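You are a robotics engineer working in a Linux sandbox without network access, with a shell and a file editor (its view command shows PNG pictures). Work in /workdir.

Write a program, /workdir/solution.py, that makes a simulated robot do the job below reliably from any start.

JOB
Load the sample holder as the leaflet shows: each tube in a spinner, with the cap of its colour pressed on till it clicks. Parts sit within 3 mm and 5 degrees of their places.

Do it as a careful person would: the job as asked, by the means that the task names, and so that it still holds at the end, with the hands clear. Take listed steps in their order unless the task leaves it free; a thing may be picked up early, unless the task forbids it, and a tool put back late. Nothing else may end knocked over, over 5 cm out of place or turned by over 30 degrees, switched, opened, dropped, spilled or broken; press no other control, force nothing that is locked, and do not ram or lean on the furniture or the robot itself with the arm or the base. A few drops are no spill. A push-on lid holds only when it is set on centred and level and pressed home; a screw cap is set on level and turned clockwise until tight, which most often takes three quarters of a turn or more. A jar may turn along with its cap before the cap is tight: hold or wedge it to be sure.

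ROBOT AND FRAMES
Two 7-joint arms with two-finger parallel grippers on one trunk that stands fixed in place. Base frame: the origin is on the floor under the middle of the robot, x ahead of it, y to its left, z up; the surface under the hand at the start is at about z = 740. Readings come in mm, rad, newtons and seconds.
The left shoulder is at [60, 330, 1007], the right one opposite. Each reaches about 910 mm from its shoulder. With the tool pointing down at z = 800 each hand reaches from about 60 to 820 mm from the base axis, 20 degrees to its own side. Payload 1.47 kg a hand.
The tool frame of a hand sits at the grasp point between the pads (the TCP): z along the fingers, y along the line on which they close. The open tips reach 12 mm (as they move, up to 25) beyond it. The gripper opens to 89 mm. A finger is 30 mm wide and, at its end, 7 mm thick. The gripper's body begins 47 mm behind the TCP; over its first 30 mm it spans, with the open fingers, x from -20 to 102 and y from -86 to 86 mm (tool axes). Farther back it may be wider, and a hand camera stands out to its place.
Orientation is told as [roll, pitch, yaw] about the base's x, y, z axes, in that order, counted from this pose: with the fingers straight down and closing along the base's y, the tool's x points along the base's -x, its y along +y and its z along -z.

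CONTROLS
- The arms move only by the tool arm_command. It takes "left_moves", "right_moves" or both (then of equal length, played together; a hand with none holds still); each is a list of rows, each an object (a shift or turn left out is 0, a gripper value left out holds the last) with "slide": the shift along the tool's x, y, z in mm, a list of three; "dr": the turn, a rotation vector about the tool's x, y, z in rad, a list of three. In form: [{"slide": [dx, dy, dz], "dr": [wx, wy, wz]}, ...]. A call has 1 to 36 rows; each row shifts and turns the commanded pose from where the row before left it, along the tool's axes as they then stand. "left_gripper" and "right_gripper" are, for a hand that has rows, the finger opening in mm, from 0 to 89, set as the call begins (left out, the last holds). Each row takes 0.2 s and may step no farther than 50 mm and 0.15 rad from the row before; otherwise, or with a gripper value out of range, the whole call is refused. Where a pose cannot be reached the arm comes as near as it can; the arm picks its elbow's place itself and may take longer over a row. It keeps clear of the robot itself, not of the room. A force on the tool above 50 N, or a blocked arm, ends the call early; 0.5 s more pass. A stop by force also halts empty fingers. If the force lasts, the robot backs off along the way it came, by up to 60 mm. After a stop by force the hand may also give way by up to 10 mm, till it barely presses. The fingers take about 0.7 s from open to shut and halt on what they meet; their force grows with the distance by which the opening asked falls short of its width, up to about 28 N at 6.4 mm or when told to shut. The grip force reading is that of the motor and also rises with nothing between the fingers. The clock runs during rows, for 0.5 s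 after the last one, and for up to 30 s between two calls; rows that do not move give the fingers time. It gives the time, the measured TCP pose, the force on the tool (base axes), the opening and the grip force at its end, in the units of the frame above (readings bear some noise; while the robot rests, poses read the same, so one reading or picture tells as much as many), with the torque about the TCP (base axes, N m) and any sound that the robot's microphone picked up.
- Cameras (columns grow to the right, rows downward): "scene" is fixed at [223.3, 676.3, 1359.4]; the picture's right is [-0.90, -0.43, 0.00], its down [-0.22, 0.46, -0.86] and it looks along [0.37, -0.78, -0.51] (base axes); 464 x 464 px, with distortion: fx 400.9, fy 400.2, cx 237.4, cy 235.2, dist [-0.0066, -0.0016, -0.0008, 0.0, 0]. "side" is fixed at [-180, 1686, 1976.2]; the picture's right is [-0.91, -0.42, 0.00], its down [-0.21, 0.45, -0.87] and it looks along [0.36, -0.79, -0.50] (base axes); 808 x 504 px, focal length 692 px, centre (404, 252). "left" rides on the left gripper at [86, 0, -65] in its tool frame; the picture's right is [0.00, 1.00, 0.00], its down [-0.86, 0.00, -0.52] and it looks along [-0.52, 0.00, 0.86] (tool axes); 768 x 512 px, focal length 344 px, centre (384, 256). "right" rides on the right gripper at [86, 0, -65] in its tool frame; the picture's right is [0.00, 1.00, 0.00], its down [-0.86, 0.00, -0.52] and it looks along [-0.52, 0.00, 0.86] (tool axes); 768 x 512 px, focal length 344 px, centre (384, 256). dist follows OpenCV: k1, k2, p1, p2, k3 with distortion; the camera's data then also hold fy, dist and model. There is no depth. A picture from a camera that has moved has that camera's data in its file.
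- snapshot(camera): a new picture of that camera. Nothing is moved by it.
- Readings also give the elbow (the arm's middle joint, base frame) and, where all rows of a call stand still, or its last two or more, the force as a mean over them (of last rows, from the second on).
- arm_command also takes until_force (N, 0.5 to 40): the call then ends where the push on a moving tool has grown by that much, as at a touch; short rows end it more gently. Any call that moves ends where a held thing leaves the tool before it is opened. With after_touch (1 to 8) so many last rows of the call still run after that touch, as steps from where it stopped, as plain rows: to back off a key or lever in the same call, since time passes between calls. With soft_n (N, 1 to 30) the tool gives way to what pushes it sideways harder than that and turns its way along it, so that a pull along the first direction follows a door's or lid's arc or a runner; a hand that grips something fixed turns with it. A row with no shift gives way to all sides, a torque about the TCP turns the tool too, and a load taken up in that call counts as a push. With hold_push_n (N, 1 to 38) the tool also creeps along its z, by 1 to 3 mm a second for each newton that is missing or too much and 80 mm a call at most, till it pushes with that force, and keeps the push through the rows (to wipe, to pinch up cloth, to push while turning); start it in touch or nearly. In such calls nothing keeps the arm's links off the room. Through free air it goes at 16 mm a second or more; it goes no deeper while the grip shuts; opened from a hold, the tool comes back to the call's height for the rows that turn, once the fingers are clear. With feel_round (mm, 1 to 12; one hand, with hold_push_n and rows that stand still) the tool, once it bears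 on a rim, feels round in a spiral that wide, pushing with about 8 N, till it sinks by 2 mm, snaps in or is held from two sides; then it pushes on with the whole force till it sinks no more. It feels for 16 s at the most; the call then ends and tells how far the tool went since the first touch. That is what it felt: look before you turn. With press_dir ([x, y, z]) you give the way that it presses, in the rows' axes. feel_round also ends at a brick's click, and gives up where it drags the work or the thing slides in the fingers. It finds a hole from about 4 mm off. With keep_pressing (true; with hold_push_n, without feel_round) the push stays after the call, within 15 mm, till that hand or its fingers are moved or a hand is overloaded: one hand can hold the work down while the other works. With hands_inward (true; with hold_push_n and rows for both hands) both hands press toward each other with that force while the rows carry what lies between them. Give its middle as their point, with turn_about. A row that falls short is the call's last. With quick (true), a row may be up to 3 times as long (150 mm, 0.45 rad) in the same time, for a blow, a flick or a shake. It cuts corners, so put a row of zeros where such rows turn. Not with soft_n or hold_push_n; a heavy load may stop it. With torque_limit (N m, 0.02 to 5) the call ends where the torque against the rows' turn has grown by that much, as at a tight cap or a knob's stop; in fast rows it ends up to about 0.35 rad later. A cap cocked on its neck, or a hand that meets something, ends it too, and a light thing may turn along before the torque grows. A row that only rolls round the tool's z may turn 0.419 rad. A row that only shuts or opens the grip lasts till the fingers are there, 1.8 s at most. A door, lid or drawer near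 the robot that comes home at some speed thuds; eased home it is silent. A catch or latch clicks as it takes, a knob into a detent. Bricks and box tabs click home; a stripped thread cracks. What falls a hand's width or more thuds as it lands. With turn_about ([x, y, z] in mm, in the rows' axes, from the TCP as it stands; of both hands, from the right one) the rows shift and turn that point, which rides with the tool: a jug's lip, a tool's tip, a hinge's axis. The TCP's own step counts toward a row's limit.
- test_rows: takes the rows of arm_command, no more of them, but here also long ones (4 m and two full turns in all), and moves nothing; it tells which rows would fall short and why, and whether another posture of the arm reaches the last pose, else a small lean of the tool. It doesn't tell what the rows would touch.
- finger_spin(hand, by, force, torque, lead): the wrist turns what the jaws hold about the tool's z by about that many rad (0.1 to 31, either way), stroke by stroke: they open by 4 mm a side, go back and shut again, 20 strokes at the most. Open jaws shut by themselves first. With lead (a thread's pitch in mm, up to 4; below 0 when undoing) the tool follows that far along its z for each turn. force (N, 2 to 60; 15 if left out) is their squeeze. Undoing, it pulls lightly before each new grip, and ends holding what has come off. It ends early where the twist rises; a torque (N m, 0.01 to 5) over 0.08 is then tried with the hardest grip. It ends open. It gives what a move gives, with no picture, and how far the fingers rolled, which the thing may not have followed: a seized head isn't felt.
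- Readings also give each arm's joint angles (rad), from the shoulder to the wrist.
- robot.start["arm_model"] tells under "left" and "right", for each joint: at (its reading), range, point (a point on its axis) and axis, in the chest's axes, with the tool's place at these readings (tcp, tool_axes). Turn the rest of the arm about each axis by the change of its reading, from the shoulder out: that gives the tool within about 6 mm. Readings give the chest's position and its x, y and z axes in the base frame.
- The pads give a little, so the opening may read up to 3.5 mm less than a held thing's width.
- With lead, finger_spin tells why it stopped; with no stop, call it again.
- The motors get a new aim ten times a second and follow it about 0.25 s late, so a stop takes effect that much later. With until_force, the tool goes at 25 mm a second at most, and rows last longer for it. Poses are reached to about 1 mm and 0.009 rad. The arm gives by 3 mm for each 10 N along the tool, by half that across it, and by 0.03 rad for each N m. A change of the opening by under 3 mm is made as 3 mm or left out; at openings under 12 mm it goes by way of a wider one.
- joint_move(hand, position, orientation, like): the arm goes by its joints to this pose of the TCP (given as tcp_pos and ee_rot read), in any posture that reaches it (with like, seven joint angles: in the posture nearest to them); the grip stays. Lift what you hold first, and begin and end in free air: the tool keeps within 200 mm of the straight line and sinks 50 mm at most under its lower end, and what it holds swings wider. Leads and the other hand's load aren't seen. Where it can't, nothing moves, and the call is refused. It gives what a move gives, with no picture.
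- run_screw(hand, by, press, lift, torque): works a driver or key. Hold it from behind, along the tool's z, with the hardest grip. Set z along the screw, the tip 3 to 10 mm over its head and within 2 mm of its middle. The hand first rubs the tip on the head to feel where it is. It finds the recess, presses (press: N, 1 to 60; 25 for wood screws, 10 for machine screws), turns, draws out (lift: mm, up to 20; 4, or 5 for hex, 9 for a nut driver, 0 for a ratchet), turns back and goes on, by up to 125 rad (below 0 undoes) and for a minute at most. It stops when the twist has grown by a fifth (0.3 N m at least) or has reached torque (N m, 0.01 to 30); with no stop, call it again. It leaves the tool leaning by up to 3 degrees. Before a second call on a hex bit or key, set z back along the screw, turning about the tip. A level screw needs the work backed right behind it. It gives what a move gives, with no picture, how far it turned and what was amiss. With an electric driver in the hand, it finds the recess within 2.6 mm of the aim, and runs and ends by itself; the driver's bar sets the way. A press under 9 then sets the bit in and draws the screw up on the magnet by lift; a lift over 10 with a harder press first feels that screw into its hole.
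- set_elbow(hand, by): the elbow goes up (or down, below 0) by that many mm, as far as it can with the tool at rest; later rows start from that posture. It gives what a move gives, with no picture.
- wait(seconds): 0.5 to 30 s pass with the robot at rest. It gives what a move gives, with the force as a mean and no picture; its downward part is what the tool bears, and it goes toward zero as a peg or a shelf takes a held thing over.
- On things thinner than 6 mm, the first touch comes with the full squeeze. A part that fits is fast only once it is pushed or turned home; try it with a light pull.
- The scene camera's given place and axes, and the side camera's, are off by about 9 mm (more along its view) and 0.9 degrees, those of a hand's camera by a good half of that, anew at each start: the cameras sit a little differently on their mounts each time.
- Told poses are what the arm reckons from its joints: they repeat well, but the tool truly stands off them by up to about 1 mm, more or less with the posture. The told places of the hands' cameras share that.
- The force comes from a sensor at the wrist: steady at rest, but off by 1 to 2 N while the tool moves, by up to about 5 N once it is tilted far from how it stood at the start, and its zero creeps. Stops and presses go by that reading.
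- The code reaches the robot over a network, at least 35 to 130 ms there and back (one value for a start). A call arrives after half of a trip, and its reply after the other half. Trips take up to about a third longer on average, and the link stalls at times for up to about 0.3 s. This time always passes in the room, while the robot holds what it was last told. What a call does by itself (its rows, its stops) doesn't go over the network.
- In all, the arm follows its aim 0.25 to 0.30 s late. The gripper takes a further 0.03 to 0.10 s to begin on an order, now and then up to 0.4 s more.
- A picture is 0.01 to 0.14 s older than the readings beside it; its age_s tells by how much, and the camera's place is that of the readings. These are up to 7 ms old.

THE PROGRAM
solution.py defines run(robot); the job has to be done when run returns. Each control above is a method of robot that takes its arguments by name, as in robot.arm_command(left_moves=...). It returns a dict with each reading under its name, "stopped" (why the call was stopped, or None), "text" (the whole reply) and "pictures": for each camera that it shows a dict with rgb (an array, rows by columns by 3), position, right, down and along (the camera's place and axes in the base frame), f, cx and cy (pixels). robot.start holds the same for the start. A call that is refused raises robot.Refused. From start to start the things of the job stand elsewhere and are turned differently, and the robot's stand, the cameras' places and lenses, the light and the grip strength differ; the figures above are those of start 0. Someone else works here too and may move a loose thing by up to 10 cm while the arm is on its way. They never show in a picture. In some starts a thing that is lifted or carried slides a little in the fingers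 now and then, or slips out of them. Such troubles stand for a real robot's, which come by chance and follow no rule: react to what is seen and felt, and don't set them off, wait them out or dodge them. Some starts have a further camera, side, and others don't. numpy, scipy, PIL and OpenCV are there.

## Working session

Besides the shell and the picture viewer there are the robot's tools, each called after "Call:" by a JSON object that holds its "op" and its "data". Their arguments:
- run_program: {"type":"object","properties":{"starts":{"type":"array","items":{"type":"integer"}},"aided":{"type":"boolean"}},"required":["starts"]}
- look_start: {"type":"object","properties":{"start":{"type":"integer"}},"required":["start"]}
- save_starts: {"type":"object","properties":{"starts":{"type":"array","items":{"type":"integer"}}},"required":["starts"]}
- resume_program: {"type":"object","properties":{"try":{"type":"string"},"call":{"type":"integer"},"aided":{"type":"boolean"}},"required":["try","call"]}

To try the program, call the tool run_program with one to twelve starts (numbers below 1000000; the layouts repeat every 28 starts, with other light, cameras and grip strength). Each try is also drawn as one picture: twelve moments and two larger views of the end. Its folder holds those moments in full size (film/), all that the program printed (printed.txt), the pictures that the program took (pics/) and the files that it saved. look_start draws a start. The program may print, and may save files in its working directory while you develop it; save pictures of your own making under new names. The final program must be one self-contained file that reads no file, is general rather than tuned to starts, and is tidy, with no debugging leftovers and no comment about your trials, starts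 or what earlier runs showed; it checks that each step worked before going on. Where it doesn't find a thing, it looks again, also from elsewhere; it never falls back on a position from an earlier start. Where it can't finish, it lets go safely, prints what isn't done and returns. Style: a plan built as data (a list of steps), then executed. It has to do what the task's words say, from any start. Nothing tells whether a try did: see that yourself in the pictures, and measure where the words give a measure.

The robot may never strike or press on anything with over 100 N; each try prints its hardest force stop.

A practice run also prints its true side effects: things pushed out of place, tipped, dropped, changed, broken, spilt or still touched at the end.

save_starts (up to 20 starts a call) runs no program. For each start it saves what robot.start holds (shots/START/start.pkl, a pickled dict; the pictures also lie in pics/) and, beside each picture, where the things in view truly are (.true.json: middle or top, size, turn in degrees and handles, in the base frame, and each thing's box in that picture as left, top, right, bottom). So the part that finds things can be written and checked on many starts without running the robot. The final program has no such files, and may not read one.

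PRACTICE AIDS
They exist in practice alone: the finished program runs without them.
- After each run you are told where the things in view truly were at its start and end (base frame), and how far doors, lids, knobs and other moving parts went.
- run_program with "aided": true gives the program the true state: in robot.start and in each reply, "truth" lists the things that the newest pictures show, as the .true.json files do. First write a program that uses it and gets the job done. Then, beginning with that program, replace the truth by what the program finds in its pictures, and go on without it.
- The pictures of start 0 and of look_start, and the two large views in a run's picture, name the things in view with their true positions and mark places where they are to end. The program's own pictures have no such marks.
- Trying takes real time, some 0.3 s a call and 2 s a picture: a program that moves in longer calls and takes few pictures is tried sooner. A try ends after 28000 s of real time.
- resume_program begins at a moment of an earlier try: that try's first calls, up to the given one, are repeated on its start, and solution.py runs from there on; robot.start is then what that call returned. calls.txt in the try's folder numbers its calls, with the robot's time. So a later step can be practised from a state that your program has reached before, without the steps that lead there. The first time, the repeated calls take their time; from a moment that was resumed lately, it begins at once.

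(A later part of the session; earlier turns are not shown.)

Call:
{"op": "run_program", "data": {"starts": [224,225,226,227,228,229,230]}}

```text
start 224: the program ran to its end; ended at 855 s after 564 calls; force stops 0; side effects: none; picture: runs/023_start224/film.png
truly, at the start (base frame, mm): spinner middle [741.0, -19.0, 767.0], turned -36.0 degrees; spinner middle [579.0, 125.0, 767.0], turned 139.0 degrees; spinner middle [512.0, -102.0, 767.0], turned 97.0 degrees; spinner middle [576.0, -90.0, 767.0], turned -39.0 degrees; red sample tube middle [734.0, 240.0, 841.0], turned -102.0 degrees; yellow sample tube middle [632.0, 261.0, 841.0], turned -102.0 degrees; blue sample tube middle [784.0, 229.0, 841.0], turned -102.0 degrees; green sample tube middle [683.0, 250.0, 841.0], turned -102.0 degrees; red cap middle [607.0, -288.0, 747.0], turned 38.0 degrees; yellow cap middle [457.0, -243.0, 747.0], turned 101.0 degrees; blue cap middle [740.0, -121.0, 747.0], turned -135.0 degrees; green cap middle [740.0, -175.0, 747.0], turned -164.0 degrees; thumb nut middle [540.0, 570.0, 767.0], turned -90.0 degrees; thumb nut middle [540.0, 510.0, 767.0], turned -90.0 degrees; thumb nut middle [605.0, 570.0, 767.0], turned -90.0 degrees; thumb nut middle [605.0, 510.0, 767.0], turned -90.0 degrees
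truly, at the end (base frame, mm): spinner middle [645.0, -38.0, 816.0], turned -21.0 degrees; spinner middle [645.0, 14.0, 816.0], turned 120.0 degrees; spinner middle [644.0, 118.0, 816.0], turned 120.0 degrees; spinner middle [645.0, 66.0, 816.0], turned -30.0 degrees; red sample tube middle [645.0, 118.0, 841.0], turned -114.0 degrees; yellow sample tube middle [644.0, 67.0, 841.0], turned -42.0 degrees; blue sample tube middle [644.0, 13.0, 841.0], turned -118.0 degrees; green sample tube middle [645.0, -38.0, 841.0], turned -133.0 degrees; red cap middle [644.0, 118.0, 927.0], turned -137.0 degrees; yellow cap middle [644.0, 67.0, 926.0], turned 169.0 degrees; blue cap middle [644.0, 13.0, 926.0], turned -143.0 degrees; green cap middle [645.0, -38.0, 926.0], turned 34.0 degrees; thumb nut middle [540.0, 510.0, 767.0], turned -90.0 degrees; thumb nut middle [540.0, 570.0, 767.0], turned -90.0 degrees
load cap 4 of 4: the blue cap did not go into slot 3
done: the holder is loaded

start 225: the program ran to its end; ended at 600 s after 394 calls; force stops 0; side effects: none; picture: runs/023_start225/film.png
truly, at the start (base frame, mm): spinner middle [782.0, -319.0, 767.0], turned 171.0 degrees; spinner middle [625.0, 104.0, 767.0], turned -125.0 degrees; spinner middle [600.0, -289.0, 767.0], turned -136.0 degrees; spinner middle [562.0, -160.0, 767.0], turned -31.0 degrees; red sample tube middle [655.0, 206.0, 841.0], turned -107.0 degrees; yellow sample tube middle [556.0, 236.0, 841.0], turned -107.0 degrees; blue sample tube middle [705.0, 190.0, 841.0], turned -107.0 degrees; green sample tube middle [605.0, 221.0, 841.0], turned -107.0 degrees; red cap middle [509.0, -176.0, 747.0], turned 18.0 degrees; yellow cap middle [536.0, -328.0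, 747.0], turned 122.0 degrees; blue cap middle [600.0, -67.0, 747.0], turned -165.0 degrees; green cap middle [618.0, -218.0, 759.0], turned -56.0 degrees; spinner board middle [680.0, -213.0, 757.0], turned -87.0 degrees
truly, at the end (base frame, mm): spinner middle [694.0, -88.0, 816.0], turned -180.0 degrees; spinner middle [695.0, -36.0, 816.0], turned -137.0 degrees; spinner middle [694.0, 16.0, 816.0], turned 30.0 degrees; spinner middle [695.0, 68.0, 816.0], turned -1.0 degrees; red sample tube middle [694.0, 68.0, 841.0], turned -122.0 degrees; yellow sample tube middle [695.0, 16.0, 841.0], turned -137.0 degrees; blue sample tube middle [695.0, -36.0, 841.0], turned -137.0 degrees; green sample tube middle [694.0, -88.0, 841.0], turned -122.0 degrees; red cap middle [695.0, 68.0, 927.0], turned 49.0 degrees; yellow cap middle [695.0, 16.0, 926.0], turned -88.0 degrees; blue cap middle [694.0, -36.0, 926.0], turned -119.0 degrees; green cap middle [694.0, -88.0, 926.0], turned -27.0 degrees; thumb nut middle [590.0, 460.0, 767.0], turned -90.0 degrees
done: the holder is loaded

start 226: the program ran to its end; ended at 592 s after 390 calls; force stops 0; side effects: none; picture: runs/023_start226/film.png
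truly, at the start (base frame, mm): spinner middle [582.0, -299.0, 767.0], turned -38.0 degrees; spinner middle [529.0, -97.0, 767.0], turned 81.0 degrees; spinner middle [506.0, 17.0, 767.0], turned 147.0 degrees; spinner middle [564.0, -52.0, 767.0], turned 1.0 degrees; red sample tube middle [642.0, 276.0, 841.0], turned -85.0 degrees; yellow sample tube middle [538.0, 267.0, 841.0], turned -85.0 degrees; blue sample tube middle [693.0, 281.0, 841.0], turned -85.0 degrees; green sample tube middle [590.0, 272.0, 841.0], turned -85.0 degrees; red cap middle [561.0, 81.0, 747.0], turned -106.0 degrees; yellow cap middle [737.0, -29.0, 747.0], turned 144.0 degrees; blue cap middle [497.0, -272.0, 747.0], turned 23.0 degrees; green cap middle [666.0, -249.0, 759.0], turned -80.0 degrees; thumb nut middle [540.0, 570.0, 767.0], turned -90.0 degrees; thumb nut middle [540.0, 510.0, 767.0], turned -90.0 degrees; spinner board middle [633.0, -226.0, 757.0], turned -91.0 degrees; thumb nut middle [605.0, 570.0, 767.0], turned -90.0 degrees
truly, at the end (base frame, mm): spinner middle [644.0, -38.0, 816.0], turned 60.0 degrees; spinner middle [644.0, 66.0, 816.0], turned 120.0 degrees; spinner middle [645.0, 118.0, 816.0], turned -150.0 degrees; spinner middle [645.0, 14.0, 816.0], turned 44.0 degrees; red sample tube middle [644.0, 118.0, 841.0], turned -98.0 degrees; yellow sample tube middle [644.0, 66.0, 841.0], turned 7.0 degrees; blue sample tube middle [646.0, 14.0, 841.0], turned -106.0 degrees; green sample tube middle [645.0, -38.0, 841.0], turned 154.0 degrees; red cap middle [645.0, 118.0, 927.0], turned -105.0 degrees; yellow cap middle [645.0, 66.0, 927.0], turned 143.0 degrees; blue cap middle [646.0, 14.0, 926.0], turned -82.0 degrees; green cap middle [645.0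, -37.0, 927.0], turned 10.0 degrees; thumb nut middle [540.0, 510.0, 767.0], turned -90.0 degrees; thumb nut middle [540.0, 570.0, 767.0], turned -90.0 degrees; tube holder middle [616.0, 274.0, 766.0], turned -85.0 degrees
done: the holder is loaded

start 227: the program ran to its end; ended at 735 s after 433 calls; force stops 0; side effects: none; picture: runs/023_start227/film.png
truly, at the start (base frame, mm): spinner middle [730.0, 19.0, 767.0], turned -149.0 degrees; spinner middle [722.0, -94.0, 767.0], turned 157.0 degrees; spinner middle [563.0, 40.0, 767.0], turned -38.0 degrees; spinner middle [738.0, -149.0, 767.0], turned 52.0 degrees; red sample tube middle [672.0, 263.0, 841.0], turned -89.0 degrees; yellow sample tube middle [568.0, 261.0, 841.0], turned -89.0 degrees; blue sample tube middle [724.0, 264.0, 841.0], turned -89.0 degrees; green sample tube middle [620.0, 262.0, 841.0], turned -89.0 degrees; red cap middle [585.0, -87.0, 747.0], turned 17.0 degrees; yellow cap middle [487.0, -255.0, 747.0], turned -60.0 degrees; blue cap middle [657.0, -107.0, 747.0], turned 78.0 degrees; green cap middle [764.0, -232.0, 747.0], turned -67.0 degrees; thumb nut middle [540.0, 570.0, 767.0], turned -90.0 degrees; thumb nut middle [540.0, 510.0, 767.0], turned -90.0 degrees; thumb nut middle [605.0, 570.0, 767.0], turned -90.0 degrees; thumb nut middle [605.0, 510.0, 767.0], turned -90.0 degrees
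truly, at the end (base frame, mm): spinner middle [646.0, 15.0, 816.0], turned -150.0 degrees; spinner middle [645.0, 66.0, 816.0], turned 173.0 degrees; spinner middle [645.0, 118.0, 816.0], turned 5.0 degrees; spinner middle [645.0, -37.0, 816.0], turned 66.0 degrees; red sample tube middle [645.0, 118.0, 841.0], turned -104.0 degrees; yellow sample tube middle [645.0, 66.0, 841.0], turned 2.0 degrees; blue sample tube middle [646.0, 15.0, 841.0], turned -104.0 degrees; green sample tube middle [645.0, -37.0, 841.0], turned -44.0 degrees; red cap middle [645.0, 119.0, 927.0], turned 32.0 degrees; yellow cap middle [645.0, 66.0, 926.0], turned -13.0 degrees; blue cap middle [646.0, 14.0, 926.0], turned 63.0 degrees; green cap middle [645.0, -37.0, 926.0], turned 95.0 degrees; thumb nut middle [540.0, 510.0, 767.0], turned -90.0 degrees; thumb nut middle [540.0, 570.0, 767.0], turned -90.0 degrees
done: the holder is loaded

start 228: the program ran to its end; ended at 610 s after 387 calls; force stops 0; side effects: none; picture: runs/023_start228/film.png
truly, at the start (base frame, mm): spinner middle [488.0, -148.0, 767.0], turned -107.0 degrees; spinner middle [706.0, 103.0, 767.0], turned -22.0 degrees; spinner middle [698.0, 159.0, 767.0], turned 164.0 degrees; spinner middle [730.0, -17.0, 767.0], turned -81.0 degrees; red sample tube middle [643.0, 270.0, 841.0], turned -123.0 degrees; yellow sample tube middle [556.0, 327.0, 841.0], turned -123.0 degrees; blue sample tube middle [687.0, 242.0, 841.0], turned -123.0 degrees; green sample tube middle [600.0, 299.0, 841.0], turned -123.0 degrees; red cap middle [561.0, -22.0, 747.0], turned -53.0 degrees; blue cap middle [525.0, 23.0, 747.0], turned -60.0 degrees; green cap middle [490.0, 0.0, 747.0],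 turned -49.0 degrees; tube holder middle [621.0, 284.0, 766.0], turned -123.0 degrees; spinner board middle [615.0, -180.0, 757.0], turned -90.0 degrees
truly, at the end (base frame, mm): spinner middle [645.0, 118.0, 816.0], turned -90.0 degrees; spinner middle [645.0, 14.0, 816.0], turned -35.0 degrees; spinner middle [645.0, 66.0, 816.0], turned 149.0 degrees; spinner middle [645.0, -38.0, 816.0], turned -90.0 degrees; red sample tube middle [646.0, 118.0, 841.0], turned -138.0 degrees; yellow sample tube middle [645.0, 66.0, 841.0], turned -33.0 degrees; blue sample tube middle [645.0, 14.0, 841.0], turned -138.0 degrees; green sample tube middle [645.0, -38.0, 841.0], turned 117.0 degrees; red cap middle [645.0, 118.0, 927.0], turned -38.0 degrees; yellow cap middle [645.0, 66.0, 927.0], turned -5.0 degrees; blue cap middle [645.0, 14.0, 927.0], turned -135.0 degrees; green cap middle [644.0, -38.0, 927.0], turned 27.0 degrees; thumb nut middle [540.0, 510.0, 767.0], turned -90.0 degrees; thumb nut middle [540.0, 570.0, 767.0], turned -90.0 degrees; tube holder middle [621.0, 284.0, 766.0], turned -123.0 degrees
done: the holder is loaded

start 229: the program ran to its end; ended at 606 s after 416 calls; force stops 0; side effects: none; picture: runs/023_start229/film.png
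truly, at the start (base frame, mm): spinner middle [457.0, -30.0, 767.0], turned -132.0 degrees; spinner middle [734.0, 157.0, 767.0], turned 124.0 degrees; spinner middle [580.0, 163.0, 767.0], turned -52.0 degrees; spinner middle [473.0, -128.0, 767.0], turned 132.0 degrees; red sample tube middle [776.0, 256.0, 841.0], turned -80.0 degrees; yellow sample tube middle [673.0, 237.0, 841.0], turned -80.0 degrees; blue sample tube middle [827.0, 265.0, 841.0], turned -80.0 degrees; green sample tube middle [724.0, 246.0, 841.0], turned -80.0 degrees; red cap middle [750.0, -109.0, 747.0], turned -143.0 degrees; yellow cap middle [732.0, -216.0, 747.0], turned -8.0 degrees; blue cap middle [567.0, -28.0, 747.0], turned -166.0 degrees; green cap middle [552.0, -181.0, 759.0], turned 64.0 degrees; spinner board middle [615.0, -180.0, 757.0], turned -90.0 degrees; thumb nut middle [540.0, 510.0, 767.0], turned -90.0 degrees
truly, at the end (base frame, mm): spinner middle [645.0, 118.0, 816.0], turned -64.0 degrees; spinner middle [645.0, -37.0, 816.0], turned 120.0 degrees; spinner middle [645.0, 14.0, 816.0], turned -61.0 degrees; spinner middle [645.0, 66.0, 816.0], turned 177.0 degrees; red sample tube middle [644.0, 118.0, 841.0], turned -97.0 degrees; yellow sample tube middle [644.0, 66.0, 841.0], turned -94.0 degrees; blue sample tube middle [645.0, 14.0, 841.0], turned -121.0 degrees; green sample tube middle [645.0, -37.0, 841.0], turned -109.0 degrees; red cap middle [644.0, 118.0, 926.0], turned -151.0 degrees; yellow cap middle [644.0, 66.0, 927.0], turned 7.0 degrees; blue cap middle [646.0, 14.0, 927.0], turned -165.0 degrees; green cap middle [645.0, -37.0, 926.0], turned 82.0 degrees; thumb nut middle [540.0, 510.0, 767.0], turned -90.0 degrees; thumb nut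 middle [540.0, 570.0, 767.0], turned -90.0 degrees
done: the holder is loaded

start 230: the program ran to its end; ended at 697 s after 461 calls; force stops 0; side effects: none; picture: runs/023_start230/film.png
truly, at the start (base frame, mm): spinner middle [551.0, -23.0, 767.0], turned -76.0 degrees; spinner middle [601.0, -298.0, 767.0], turned 124.0 degrees; spinner middle [752.0, 69.0, 767.0], turned -19.0 degrees; spinner middle [509.0, -282.0, 767.0], turned -63.0 degrees; red sample tube middle [594.0, 246.0, 841.0], turned -72.0 degrees; yellow sample tube middle [495.0, 214.0, 841.0], turned -72.0 degrees; blue sample tube middle [643.0, 262.0, 841.0], turned -72.0 degrees; green sample tube middle [544.0, 230.0, 841.0], turned -72.0 degrees; red cap middle [738.0, -248.0, 747.0], turned 168.0 degrees; yellow cap middle [697.0, -80.0, 747.0], turned -75.0 degrees; blue cap middle [452.0, -79.0, 747.0], turned 122.0 degrees; green cap middle [440.0, -210.0, 747.0], turned 92.0 degrees; tube holder middle [569.0, 238.0, 766.0], turned -72.0 degrees; spinner board middle [615.0, -180.0, 757.0], turned -90.0 degrees
truly, at the end (base frame, mm): spinner middle [645.0, 66.0, 816.0], turned 0.0 degrees; spinner middle [645.0, 14.0, 816.0], turned -118.0 degrees; spinner middle [644.0, -38.0, 816.0], turned -29.0 degrees; spinner middle [645.0, 118.0, 816.0], turned 121.0 degrees; red sample tube middle [645.0, 118.0, 841.0], turned -177.0 degrees; yellow sample tube middle [645.0, 66.0, 841.0], turned 18.0 degrees; blue sample tube middle [645.0, 14.0, 841.0], turned -87.0 degrees; green sample tube middle [644.0, -38.0, 841.0], turned -101.0 degrees; red cap middle [645.0, 118.0, 926.0], turned -147.0 degrees; yellow cap middle [645.0, 66.0, 926.0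], turned -90.0 degrees; blue cap middle [645.0, 14.0, 927.0], turned -119.0 degrees; green cap middle [645.0, -38.0, 927.0], turned 138.0 degrees; thumb nut middle [540.0, 510.0, 767.0], turned -90.0 degrees; tube holder middle [569.0, 238.0, 766.0], turned -72.0 degrees; thumb nut middle [540.0, 570.0, 767.0], turned -90.0 degrees
done: the holder is loaded
```

```bash
cd /workdir/runs/023_start224 && ls . film && ls pics | tail -80 | tr '\n' ' ' && cut -c1-260 calls.txt | sed -n 395,520p
```

```text
.:
calls.txt
film
film.png
pics
printed.txt
solution.py

film:
00_0s.png
01_26s.png
02_86s.png
03_116s.png
04_152s.png
05_216s.png
06_270s.png
07_372s.png
08_461s.png
09_574s.png
10_789s.png
11_855s.png
405_right.json 405_right.png 413_right.json 413_right.png 417_right.json 417_right.png 421_right.json 421_right.png 488_right.json 488_right.png 490_right.json 490_right.png 492_right.json 492_right.png 494_right.json 494_right.png 496_right.json 496_right.png 498_right.json 498_right.png 500_right.json 500_right.png 503_right.json 503_right.png 507_left.json 507_left.png 509_left.json 509_left.png 511_left.json 511_left.png 513_left.json 513_left.png 515_left.json 515_left.png 517_left.json 517_left.png 519_left.json 519_left.png 521_left.json 521_left.png 528_right.json 528_right.png 532_right.json 532_right.png 536_right.json 536_right.png 573_right.json 573_right.png 579_right.json 579_right.png 581_right.json 581_right.png 583_right.json 583_right.png 585_right.json 585_right.png 587_right.json 587_right.png 589_right.json 589_right.png 591_right.json 591_right.png 593_right.json 593_right.png 598_left.json 598_left.png 600_left.json 600_left.png 602_left.json 602_left.png 604_left.json 604_left.png 606_left.json 606_left.png 608_left.json 608_left.png 610_left.json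 610_left.png 612_left.json 612_left.png 395 631.7 s arm_command
396 632.5 s arm_command
397 633.2 s arm_command
398 634.0 s arm_command
399 635.9 s arm_command
400 636.6 s arm_command
401 637.4 s arm_command
402 639.4 s arm_command
403 640.1 s arm_command
404 640.9 s arm_command
405 641.7 s arm_command
406 642.5 s arm_command
407 643.3 s arm_command
408 645.3 s arm_command
409 646.1 s arm_command
410 646.8 s arm_command
411 648.8 s arm_command
412 649.5 s arm_command
413 650.3 s arm_command
414 651.1 s arm_command
415 652.9 s arm_command
416 653.7 s arm_command
417 654.5 s arm_command
418 655.2 s arm_command
419 656.0 s arm_command
420 656.8 s arm_command
421 658.5 s arm_command
422 659.3 s arm_command
423 660.1 s arm_command
424 662.0 s arm_command
425 662.7 s arm_command
426 663.5 s arm_command
427 664.2 s arm_command
428 665.0 s arm_command
429 666.9 s arm_command
430 667.8 s arm_command
431 668.9 s joint_move
432 670.0 s joint_move
433 672.9 s arm_command
434 675.5 s arm_command
435 677.2 s arm_command
436 678.6 s arm_command
437 679.4 s joint_move
438 682.2 s joint_move
439 685.0 s joint_move
440 687.7 s joint_move
441 689.9 s arm_command
442 691.2 s joint_move
443 691.3 s snapshot
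444 693.3 s joint_move
445 693.4 s snapshot
446 696.7 s joint_move
447 696.7 s snapshot
448 699.1 s joint_move
449 699.2 s snapshot
450 701.2 s joint_move
451 701.2 s snapshot
452 703.5 s joint_move
453 703.6 s snapshot
454 706.2 s joint_move
455 706.2 s snapshot
456 709.6 s joint_move
457 709.6 s snapshot
458 713.4 s joint_move
459 715.4 s arm_command
460 716.7 s joint_move
461 716.7 s snapshot
462 718.7 s joint_move
463 718.7 s snapshot
464 722.1 s joint_move
465 722.1 s snapshot
466 724.2 s joint_move
467 724.3 s snapshot
468 725.6 s joint_move
469 725.6 s snapshot
470 728.0 s joint_move
471 728.1 s snapshot
472 730.7 s joint_move
473 730.7 s snapshot
474 734.1 s joint_move
475 734.2 s snapshot
476 737.6 s joint_move
477 746.6 s joint_move
478 748.8 s arm_command
479 751.2 s joint_move
480 753.1 s joint_move
481 753.1 s snapshot
482 754.0 s arm_command
483 758.5 s arm_command
484 760.2 s arm_command
485 760.3 s snapshot
486 761.6 s arm_command
487 762.7 s joint_move
488 763.8 s joint_move
489 763.8 s snapshot
490 764.8 s arm_command
491 765.6 s arm_command
492 766.4 s arm_command
493 767.1 s arm_command
494 769.2 s arm_command
495 770.0 s arm_command
496 770.8 s arm_command
497 771.5 s arm_command
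498 772.3 s arm_command
499 773.0 s arm_command
500 774.9 s arm_command
501 775.7 s arm_command
502 776.5 s arm_command
503 777.2 s arm_command
504 778.0 s arm_command
505 778.8 s arm_command
506 780.8 s arm_command
507 781.5 s arm_command
508 782.3 s arm_command
509 783.1 s arm_command
510 783.8 s arm_command
511 784.6 s arm_command
512 786.6 s arm_command
513 787.3 s arm_command
514 788.1 s arm_command
515 788.9 s arm_command
516 791.2 s arm_command
517 795.1 s arm_command
518 795.9 s arm_command
519 796.6 s arm_command
520 797.4 s arm_command
```

View /workdir/runs/023_start224/film.png

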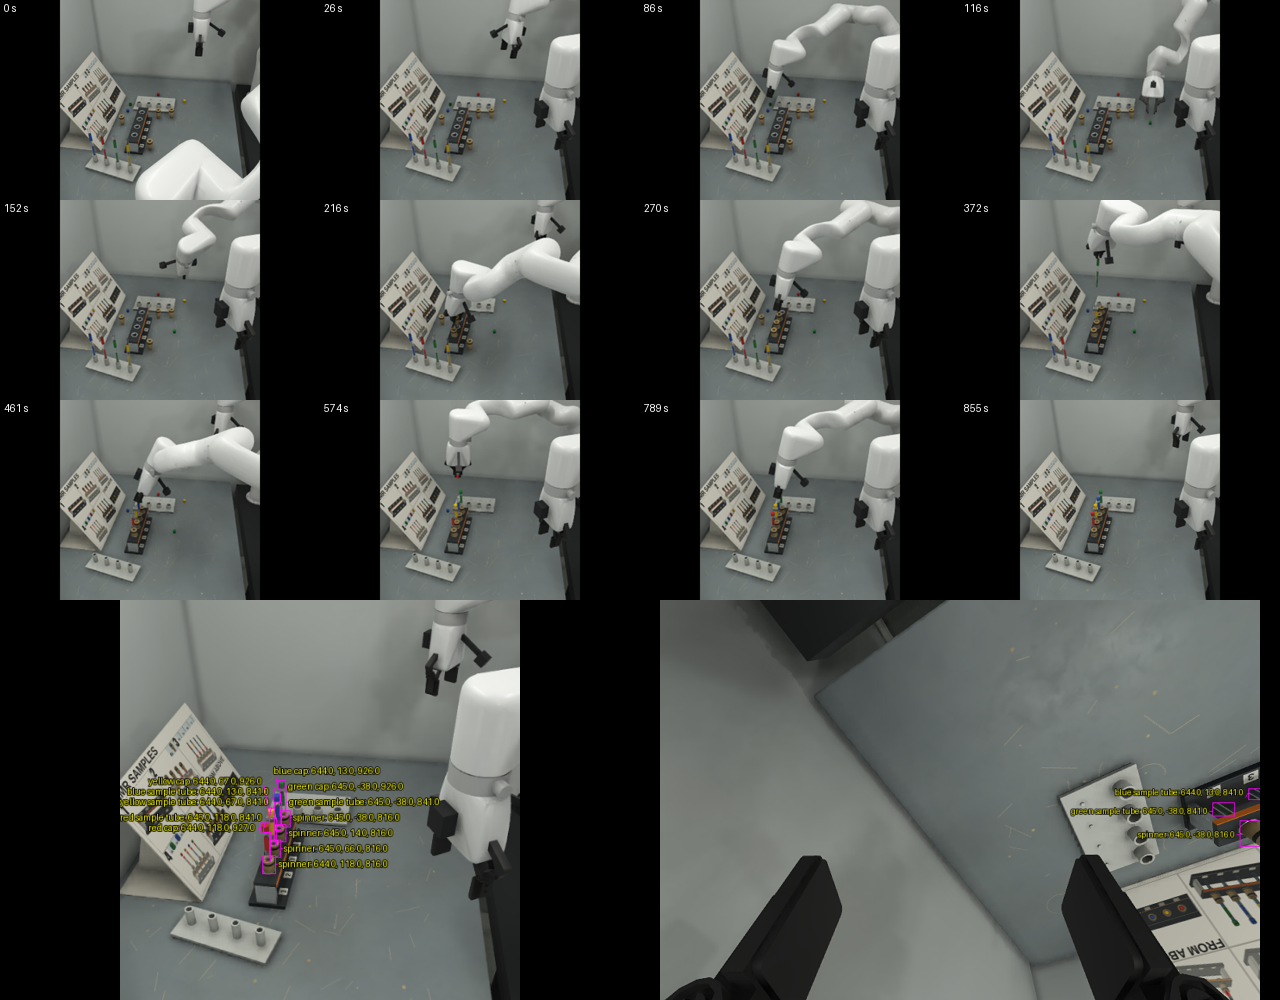

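```bash
cd /workdir && cat dev/log.py && cat dev/rp.py && python3 - <<'E'
from PIL import Image
ims=[Image.open(f'runs/023_start224/pics/{n}_right.png') for n in (413,417,421,528,532,536)]
W=Image.new('RGB',(768*2,512*3))
for i,im in enumerate(ims): W.paste(im,((i//3)*768,(i%3)*512))
W.save('tmp/v224.png')
E
```

```text
# ---- development only ----
import pickle, time, sys, traceback
np.set_printoptions(precision=2, suppress=True, linewidth=200)
_LOG = []
class _Rec:
    def __init__(s, r): s.r = r; s.start = r.start; s.Refused = r.Refused; s.n = 0
    def __getattr__(s, name):
        def f(**a):
            s.n += 1
            try: r = getattr(s.r, name)(**a)
            except s.r.Refused as e:
                _LOG.append((name, a, str(e))); _p('   REFUSED', name, a); raise
            q = dict(r)
            q['pictures'] = {k: dict(v, rgb=cv2.imencode('.png', v['rgb'])[1]) for k, v in r.get('pictures', {}).items()}
            _LOG.append((name, a, q))
            if name == 'snapshot': _TR[:] = r.get('truth') or []
            _N[0] = s.n
            if r.get('heard') or (r.get('stopped') and 'force on the tool changed' not in r['stopped']): _p('   !', name, r.get('heard'), r.get('stopped'))
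            return r
        return f
_TR = []; _N = [0]; _OUT = []
def _p(*a): _OUT.append(f'{_N[0]:4d} ' + ' '.join(str(x) for x in a))
def _true(part):
    nm = {'spinner': 'spinner', 'tube': part.colour + ' sample tube', 'cap': part.colour + ' cap'}[part.kind]
    T = [t for t in _TR if t['name'] == nm]
    if not T: return ''
    t = min(T, key=lambda t: np.linalg.norm(part.middle - t['centre']))
    return f"err {(part.middle - t['centre']).round(1)} tt {t['tilt']}"
_yaw = lambda R: np.degrees(np.arctan2(-R[0, 1], R[1, 1]))
def _show(c): return f'{c.hand[0]} {c.cost:.1f} w{c.width:.0f} y{_yaw(c.pick.rot):.0f} p{pitch_of(c.pick.rot):.0f} -> y{_yaw(c.place.rot):.0f} p{pitch_of(c.place.rot):.0f}'
def _wrap(owner, name, before=None, after=None):
    f = getattr(owner, name) if owner else globals()[name]
    def g(*a, **k):
        if before: before(*a, **k)
        r = f(*a, **k)
        if after: after(r, *a, **k)
        return r
    if owner: setattr(owner, name, g)
    else: globals()[name] = g
_wrap(Job, 'take', lambda j, p, c: _p('TAKE', p, p.middle.round(), f't{p.tilt:.0f}', _show(c)))
_wrap(Job, 'stage', lambda j, p, c: _p('STAGE to', c.result.middle.round(), f't{c.result.tilt:.0f}'))
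_wrap(Job, 'survey', None, lambda r, j: _p('SURVEY loaded', ' '.join(f'{k[0][0]}{k[1]}:{np.linalg.norm(p.middle - j.scene.home(*k).middle):.1f}' for k, p in j.scene.loaded.items()), 'loose', [f'{p.colour[0]}{p.kind[0]}{p.middle[0]:.0f},{p.middle[1]:.0f}' + (f't{p.tilt:.0f}' if p.tilt > 5 else '') for p in j.scene.loose]))
_wrap(Job, 'aim', None, lambda r, j, a, s: _p('  aim', s, r - j.scene.holder.at([0, ROW[s], MOUTH_HEIGHT[a.held.kind]])))
_wrap(None, 'gripped_part', None, lambda r, p, pic, sp: _p('  grip', r[0].middle - p.middle, f't{r[0].tilt:.1f} m{r[1]:.2f}', _true(r[0])))
_wrap(None, 'held_part', None, lambda r, p, pic: _p('  held', r[0].middle - p.middle, f'dt{np.degrees(np.linalg.norm(r[0].axis - p.axis)):.1f} t{r[0].tilt:.1f} m{r[1]:.2f}', _true(r[0])))
_wrap(None, 'settle', None, lambda r, p, pics, *a, **k: len(pics) == 1 and _p('  settle', r[0].middle - p.middle, f'm{r[1]:.2f}', _true(r[0])))
_wrap(None, 'seated_part', None, lambda r, sc, k, s, pics: len(pics) == 1 and _p('  seated', r and f'{r.middle - sc.home(k, s).middle} t{r.tilt:.1f} {_true(r)}'))
def _st(a): return (f'foot z {a.carried.foot[2] - 740 - HOME_HEIGHT[a.held.kind]:.1f}' if a.held else f'pos {a.pos}') + f' F {a.force} gap {a.gap}'
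_wrap(Arm, 'feel', None, lambda r, a, s, f, step=4: _p(f'  feel {np.linalg.norm(s):.0f} {f}N', r, _st(a)))
_wrap(Arm, 'search_hole', None, lambda r, a, f: _p('  search', _st(a)))
_print = print
def print(*a): _p('PRINT', *a); _print(_N[0], *a)
_run = run
def run(robot):
    t = time.process_time()
    try: _run(_Rec(robot))
    except Exception: _p(traceback.format_exc()); _print(traceback.format_exc()[-600:])
    finally:
        _print('calls', _N[0], 'cpu', round(time.process_time() - t))
        if type(robot).__name__ != 'Replay':
            open('log.txt', 'w').write('\n'.join(_OUT) + '\n')
            pickle.dump((robot.start, _LOG), open('rec.pkl', 'wb'))
"replay a recorded run: from rp import *; rec=load('013_start1'); pic(rec,46)"
import sys,glob,pickle; sys.path.insert(0,'/workdir/tmp'); sys.path.insert(0,'/workdir/dev')
import soldev as S
from soldev import *
from lib import overlay,grid,gam
print=S._print
class End(BaseException): pass
class Replay:
    class Refused(Exception): pass
    def __init__(s,name,upto=10**9):
        s.start,s.log=pickle.load(open(f'/workdir/runs/{name}/rec.pkl','rb')); s.i=0; s.upto=upto
    def __getattr__(s,name):
        def f(**a):
            if s.i>=min(len(s.log),s.upto): raise End()
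            n,b,r=s.log[s.i]; s.i+=1
            if n!=name: print('DIVERGED',s.i,n,name); raise End()
            if isinstance(r,str): raise s.Refused(r)
            r=dict(r); r['pictures']={k:dict(v,rgb=cv2.imdecode(v['rgb'],1)) for k,v in r['pictures'].items()}
            return r
        return f
def pictures(name):
    "all pictures of a run, calibrated: {call: Picture}, with .truth; and the scene of the first survey"
    import os
    f=f'/workdir/runs/{name}/pics.pkl'
    start,log=pickle.load(open(f'/workdir/runs/{name}/rec.pkl','rb')); last=start; P={}
    for i,(n,a,r) in enumerate(log,1):
        if isinstance(r,str): continue
        if n!='snapshot': last=r; continue
        h=a['camera']; v=r['pictures'][h]
        p=Picture(dict(v,rgb=cv2.imdecode(v['rgb'],1)),h,np.array(last[h+'_tcp_pos']),Rotation.from_euler('xyz',last[h+'_ee_rot']).as_matrix()@TOOL_DOWN,last[h+'_finger_gap'])
        p.truth=r.get('truth'); P[i]=p
    first=list(P.values())[:2*len(VIEWS)]
    m,H=calibrate(first,740); H.origin[2]=740
    for h in HANDS:
        g=colour_gains([p for p in first if p.hand==h])
        for p in P.values():
            if p.hand==h:p.correct(m[h],g)
    sc=Scene(740.,H,find_leaflet(first,740),find_plate(first,740,BOARD_HALF),find_plate(first,740,RACK_HALF),find_wall(first,740) or -480,('red','yellow','blue','green'))
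    return P,sc
def crop(p,c,r,S=3):
    u=p.project(np.array(c,float)).astype(int); lo=np.maximum(u-r,0); hi=np.minimum(u+r,[767,511])
    return cv2.resize(gam(p.rgb[lo[1]:hi[1],lo[0]:hi[0]].astype(np.uint8),.7),None,fx=S,fy=S,interpolation=cv2.INTER_CUBIC)
```

View /workdir/tmp/v224.png

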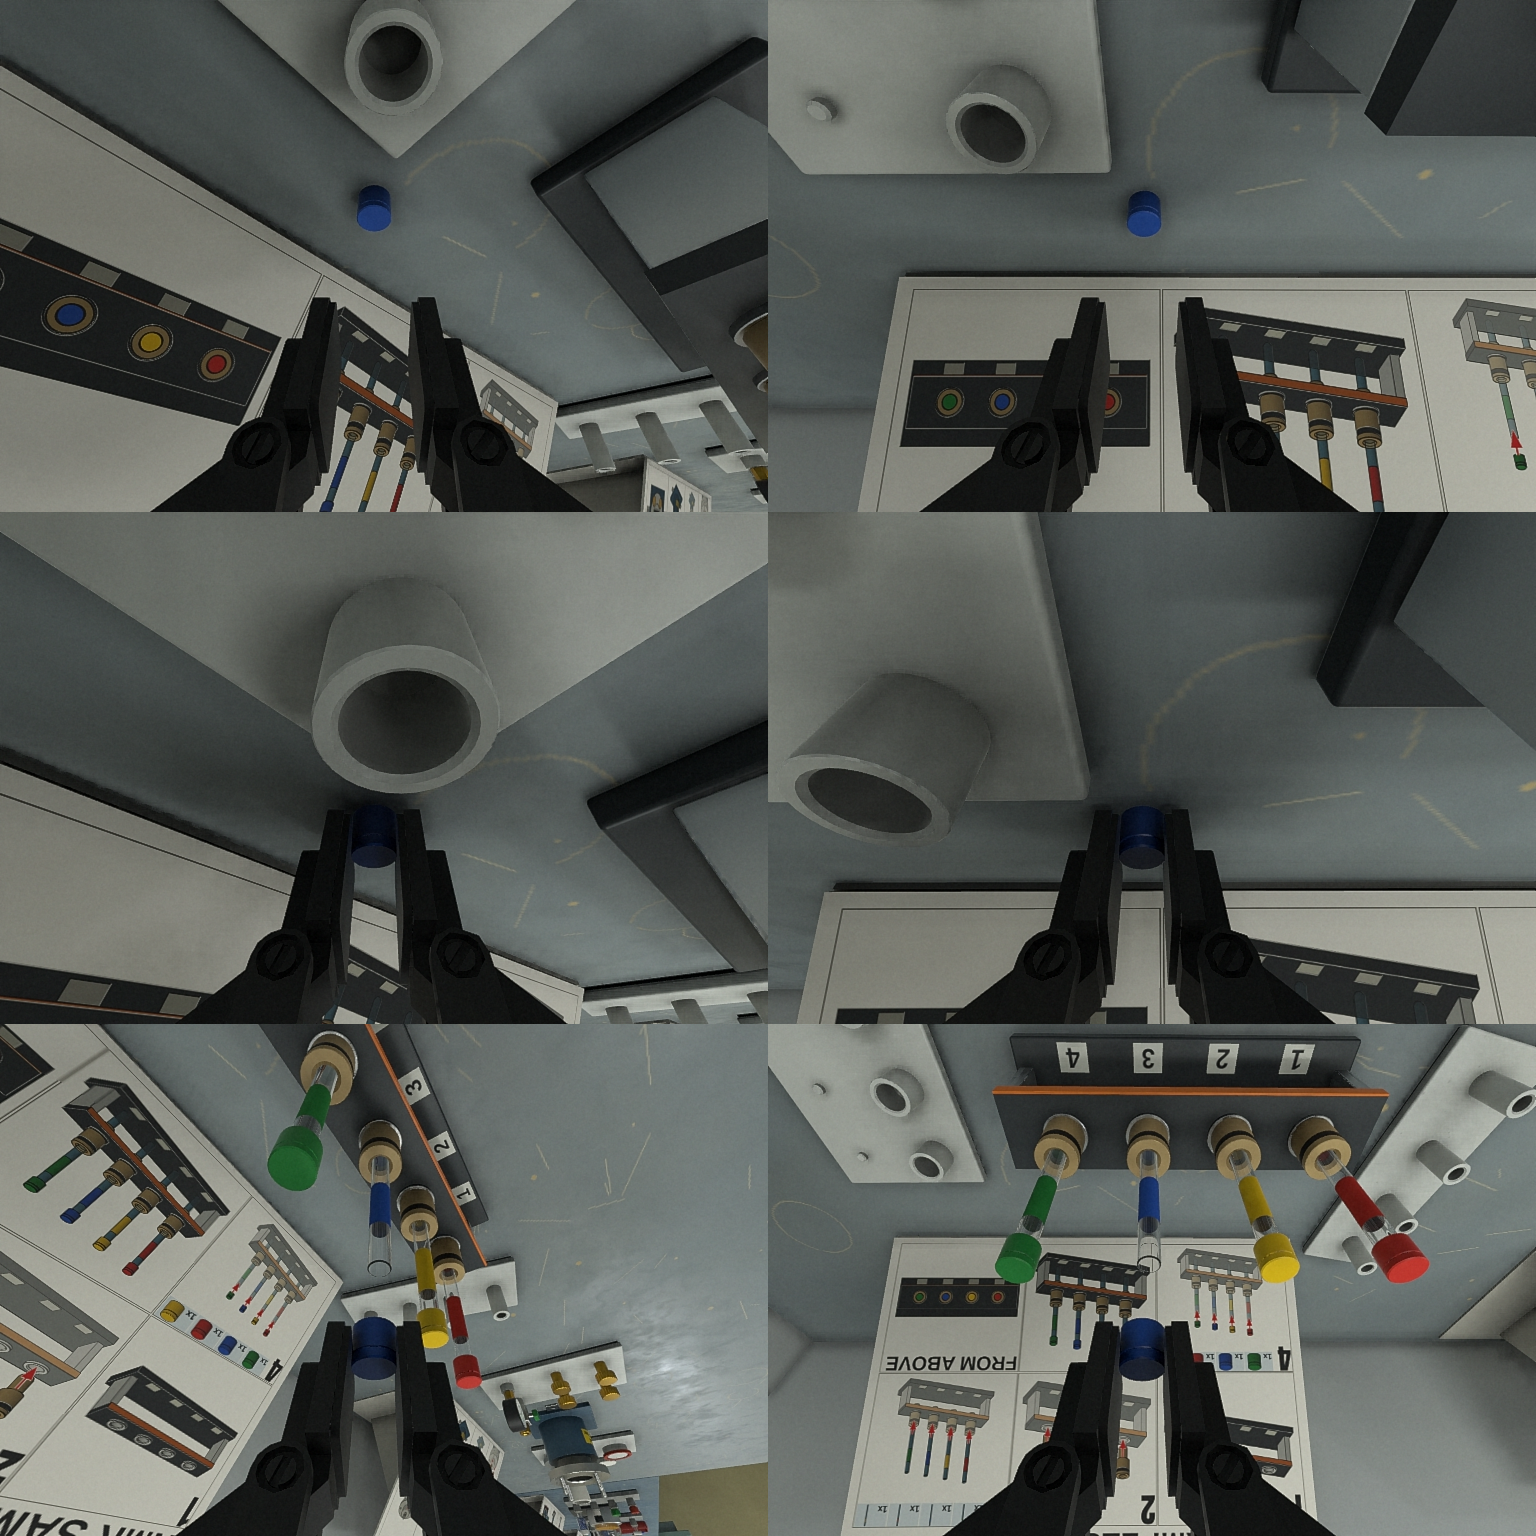

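```bash
cd /workdir && for r in 022_start115:350:415 022_start112:368:402 022_start115:430:460 022_start126:498:525; do IFS=: read n a b <<<"$r"; echo "== $n"; awk -v a=$a -v b=$b '$1>=a && $1<=b' runs/$n/log.txt | cut -c1-170; done
```

```text
== 022_start115
 351   feel 59 4.0N False pos [585.1 -87.  769. ] F [-0.4 -0.3 -0.4] gap 22.9
 353   grip [-0.76 -0.01  0.  ] t0.0 m0.76 
 357   held [0.05 0.03 0.06] dt0.0 t0.6 m0.58 
 357   aim 0 [1.15 3.53 0.01]
 363   feel 14 4.0N True foot z 12.2 F [-0.4 -0.2  0.4] gap 14.9
 366   feel 13 4.0N True foot z 12.2 F [-0.3 -0.1  0.4] gap 14.9
 372   feel 14 4.0N True foot z 12.3 F [-0.4 -0.2  0.5] gap 14.9
 378   feel 13 4.0N True foot z 12.2 F [-0.7 -0.2  0.9] gap 14.9
 384   feel 13 4.0N True foot z 12.2 F [-0.6 -0.3  0.2] gap 14.9
 389   feel 13 4.0N True foot z 12.4 F [-0.4 -0.1  0.5] gap 14.9
 392   feel 14 4.0N True foot z 12.3 F [-0.5  0.   0.4] gap 14.9
 398   feel 14 4.0N True foot z 12.1 F [-0.5 -0.2  0.5] gap 14.9
 401   feel 13 4.0N True foot z 12.3 F [-0.6 -0.1  0.3] gap 14.9
 407   feel 13 4.0N True foot z 12.1 F [-0.4 -0.2  0.5] gap 14.9
 413   feel 13 4.0N False foot z 2.9 F [-0.4  0.  -0.2] gap 14.9
 414    ! arm_command snap stopped in row 11 (left hand): the force on the tool changed by as much as was asked; the commanded pose now lies on the row's line, as far alo
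 414   feel 32 16N True foot z 1.1 F [-0.8 -0.2  0.6] gap 14.9
== 022_start112
 369   settle [-1.89 -0.23 -0.04] m0.97 
 371   feel 60 4.0N False pos [ 735.9 -123.8  771. ] F [ 0.8 -0.8  0.3] gap 22.8
 373   grip [0.73 0.41 0.02] t0.0 m0.67 
 377   held [-0.03  0.07  0.07] dt0.0 t0.5 m0.34 
 377   aim 2 [-0.99  1.57  0.  ]
 382   feel 14 4.0N True foot z 12.0 F [ 0.7 -0.7  1. ] gap 14.7
 385   feel 13 4.0N True foot z 11.7 F [ 1.  -0.8  1.2] gap 14.7
 388   feel 13 4.0N True foot z 11.9 F [ 1.  -1.   0.8] gap 14.7
 394   feel 13 4.0N True foot z 10.8 F [ 0.8 -0.7  0.8] gap 14.7
 400   feel 13 4.0N False foot z 2.1 F [ 0.7 -0.7  0.6] gap 14.7
 401    ! arm_command snap stopped in row 15 (right hand): the force on the tool changed by as much as was asked; the commanded pose now lies on the row's line, as far al
 401   feel 32 16N True foot z -1.1 F [ 1.  -0.5  1.3] gap 14.7
== 022_start115
 431   feel 60 4.0N False pos [ 656.7 -107.3  770.8] F [ 0.   0.1 -0.1] gap 23.2
 433   grip [-0.69  0.18  0.05] t0.0 m0.68 
 437   held [-0.1   0.04  0.02] dt0.0 t0.2 m0.58 
 437   aim 2 [0.35 2.91 0.01]
 442   feel 13 4.0N True foot z 12.2 F [-0.2  0.   0.5] gap 14.9
 448   feel 12 4.0N False foot z 2.7 F [ 0.   0.4 -0.2] gap 14.9
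 449    ! arm_command snap stopped in row 14 (right hand): the force on the tool changed by as much as was asked; the commanded pose now lies on the row's line, as far al
 449   feel 32 16N True foot z 1.1 F [-0.3  0.1  0.7] gap 14.9
 456   seated [-0.72  0.31  2.51] t0.1 
== 022_start126
 500   settle [ 0.82 -0.37  0.  ] m0.98 
 502   feel 60 4.0N False pos [ 462.8 -283.9  770.6] F [ 0.6 -0.3  0. ] gap 22.7
 504   grip [ 0.53  0.   -0.01] t0.0 m0.62 
 508   held [0.07 0.4  1.23] dt0.1 t0.1 m0.67 
 508   aim 2 [-0.35  0.28  0.  ]
 513   feel 13 4.0N True foot z 12.7 F [ 0.3 -0.2  1. ] gap 14.8
 516   feel 13 4.0N False foot z 2.9 F [ 0.4 -0.3  0.9] gap 14.8
 517    ! arm_command snap stopped in row 12 (right hand): the force on the tool changed by as much as was asked; the commanded pose now lies on the row's line, as far al
 517   feel 32 16N True foot z 1.3 F [ 0.4 -0.3  1.2] gap 14.8
 525   seated [ 0.09 -0.5   1.21] t0.1 
```

```bash
cd /workdir && cat dev/odd.py; ls runs/*/log.txt | wc -l; for f in runs/01[789]_*/log.txt runs/02[012]_*/log.txt; do python3 dev/odd.py $(dirname $f) | grep -o "[0-9]* [a-z]* cap rim" | awk -v n=$(dirname $f) '{c[$2]++} END{for(k in c) printf "%s %s %d\n", n,k,c[k]}'; done
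```

```text
"anomalies in runs: odd.py dirs"
import sys,re,pickle,numpy as np
for d in sys.argv[1:]:
    L=open(d+'/log.txt').read().splitlines(); o=[]; part=''; n=0; cost=''
    for l in L:
        w=l.split()
        if len(w)<2: continue
        c=w[0]
        if w[1]=='TAKE':
            part=' '.join(w[2:4]) if w[2]!='spinner' else 'spinner'; n=0; cost=float(re.search(r' [lr] ([\d.]+) w',l)[1])
            if cost>5: o.append(f'{c} {part} cost {cost}')
        elif w[1]=='STAGE': o.append(f'{c} stage')
        elif w[1]=='PRINT' and 'done: the' not in l: o.append(l.strip()[:110])
        elif w[1]=='REFUSED': o.append(f'{c} refused')
        elif w[1]=='!' and not re.search('snap|it sank',l): o.append(l.strip()[:110])
        elif w[1]=='search': o.append(f'{c} S{w[4]}')
        elif w[1]=='feel' and w[2] in('13','12','14') and w[4]=='True' and 'foot' in l and part!='spinner' and float(w[7])>6: o.append(f'{c} {part} rim')
        elif w[1]=='feel' and w[3] in('24N','32N'): o.append(f'{c} {part} {w[3]}')
        elif w[1]=='feel' and 'pos' in l and w[4]=='True': o.append(f'{c} {part} touch')
        elif w[1] in('held','grip','settle','seated'):
            v=[np.array(x.split(),float) for x in re.findall(r'\[([^\]]*)\]',l)]; m=re.search(r' m([\d.]+)',l)
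            if not v: o.append(l.strip()); continue
            if (m and float(m[1])<.45) or np.abs(v[0]).max()>(1 if w[1]=='held' else 2.5) or (len(v)>1 and np.abs(v[1]).max()>2.2): o.append(f'{part}: '+' '.join(w))
    print(d[5:],'; '.join(o))
50
runs/017_start37 red 2
runs/018_start39 red 2
runs/018_start41 red 2
runs/018_start41 yellow 4
runs/018_start41 green 2
runs/018_start43 red 2
runs/018_start43 yellow 2
runs/018_start44 yellow 2
runs/018_start44 blue 6
runs/018_start45 red 2
runs/018_start45 yellow 2
runs/018_start45 green 2
runs/018_start46 red 2
runs/018_start46 green 2
runs/018_start46 blue 2
runs/019_start47 blue 2
runs/019_start50 red 2
runs/019_start50 yellow 2
runs/019_start53 yellow 2
runs/019_start53 blue 2
runs/020_start57 blue 1
runs/020_start60 red 1
runs/020_start60 blue 1
runs/020_start62 yellow 5
runs/020_start62 blue 1
runs/021_start59 red 3
runs/021_start59 yellow 4
runs/021_start65 red 1
runs/022_start112 blue 4
runs/022_start115 red 10
runs/022_start115 blue 1
runs/022_start126 blue 1
```

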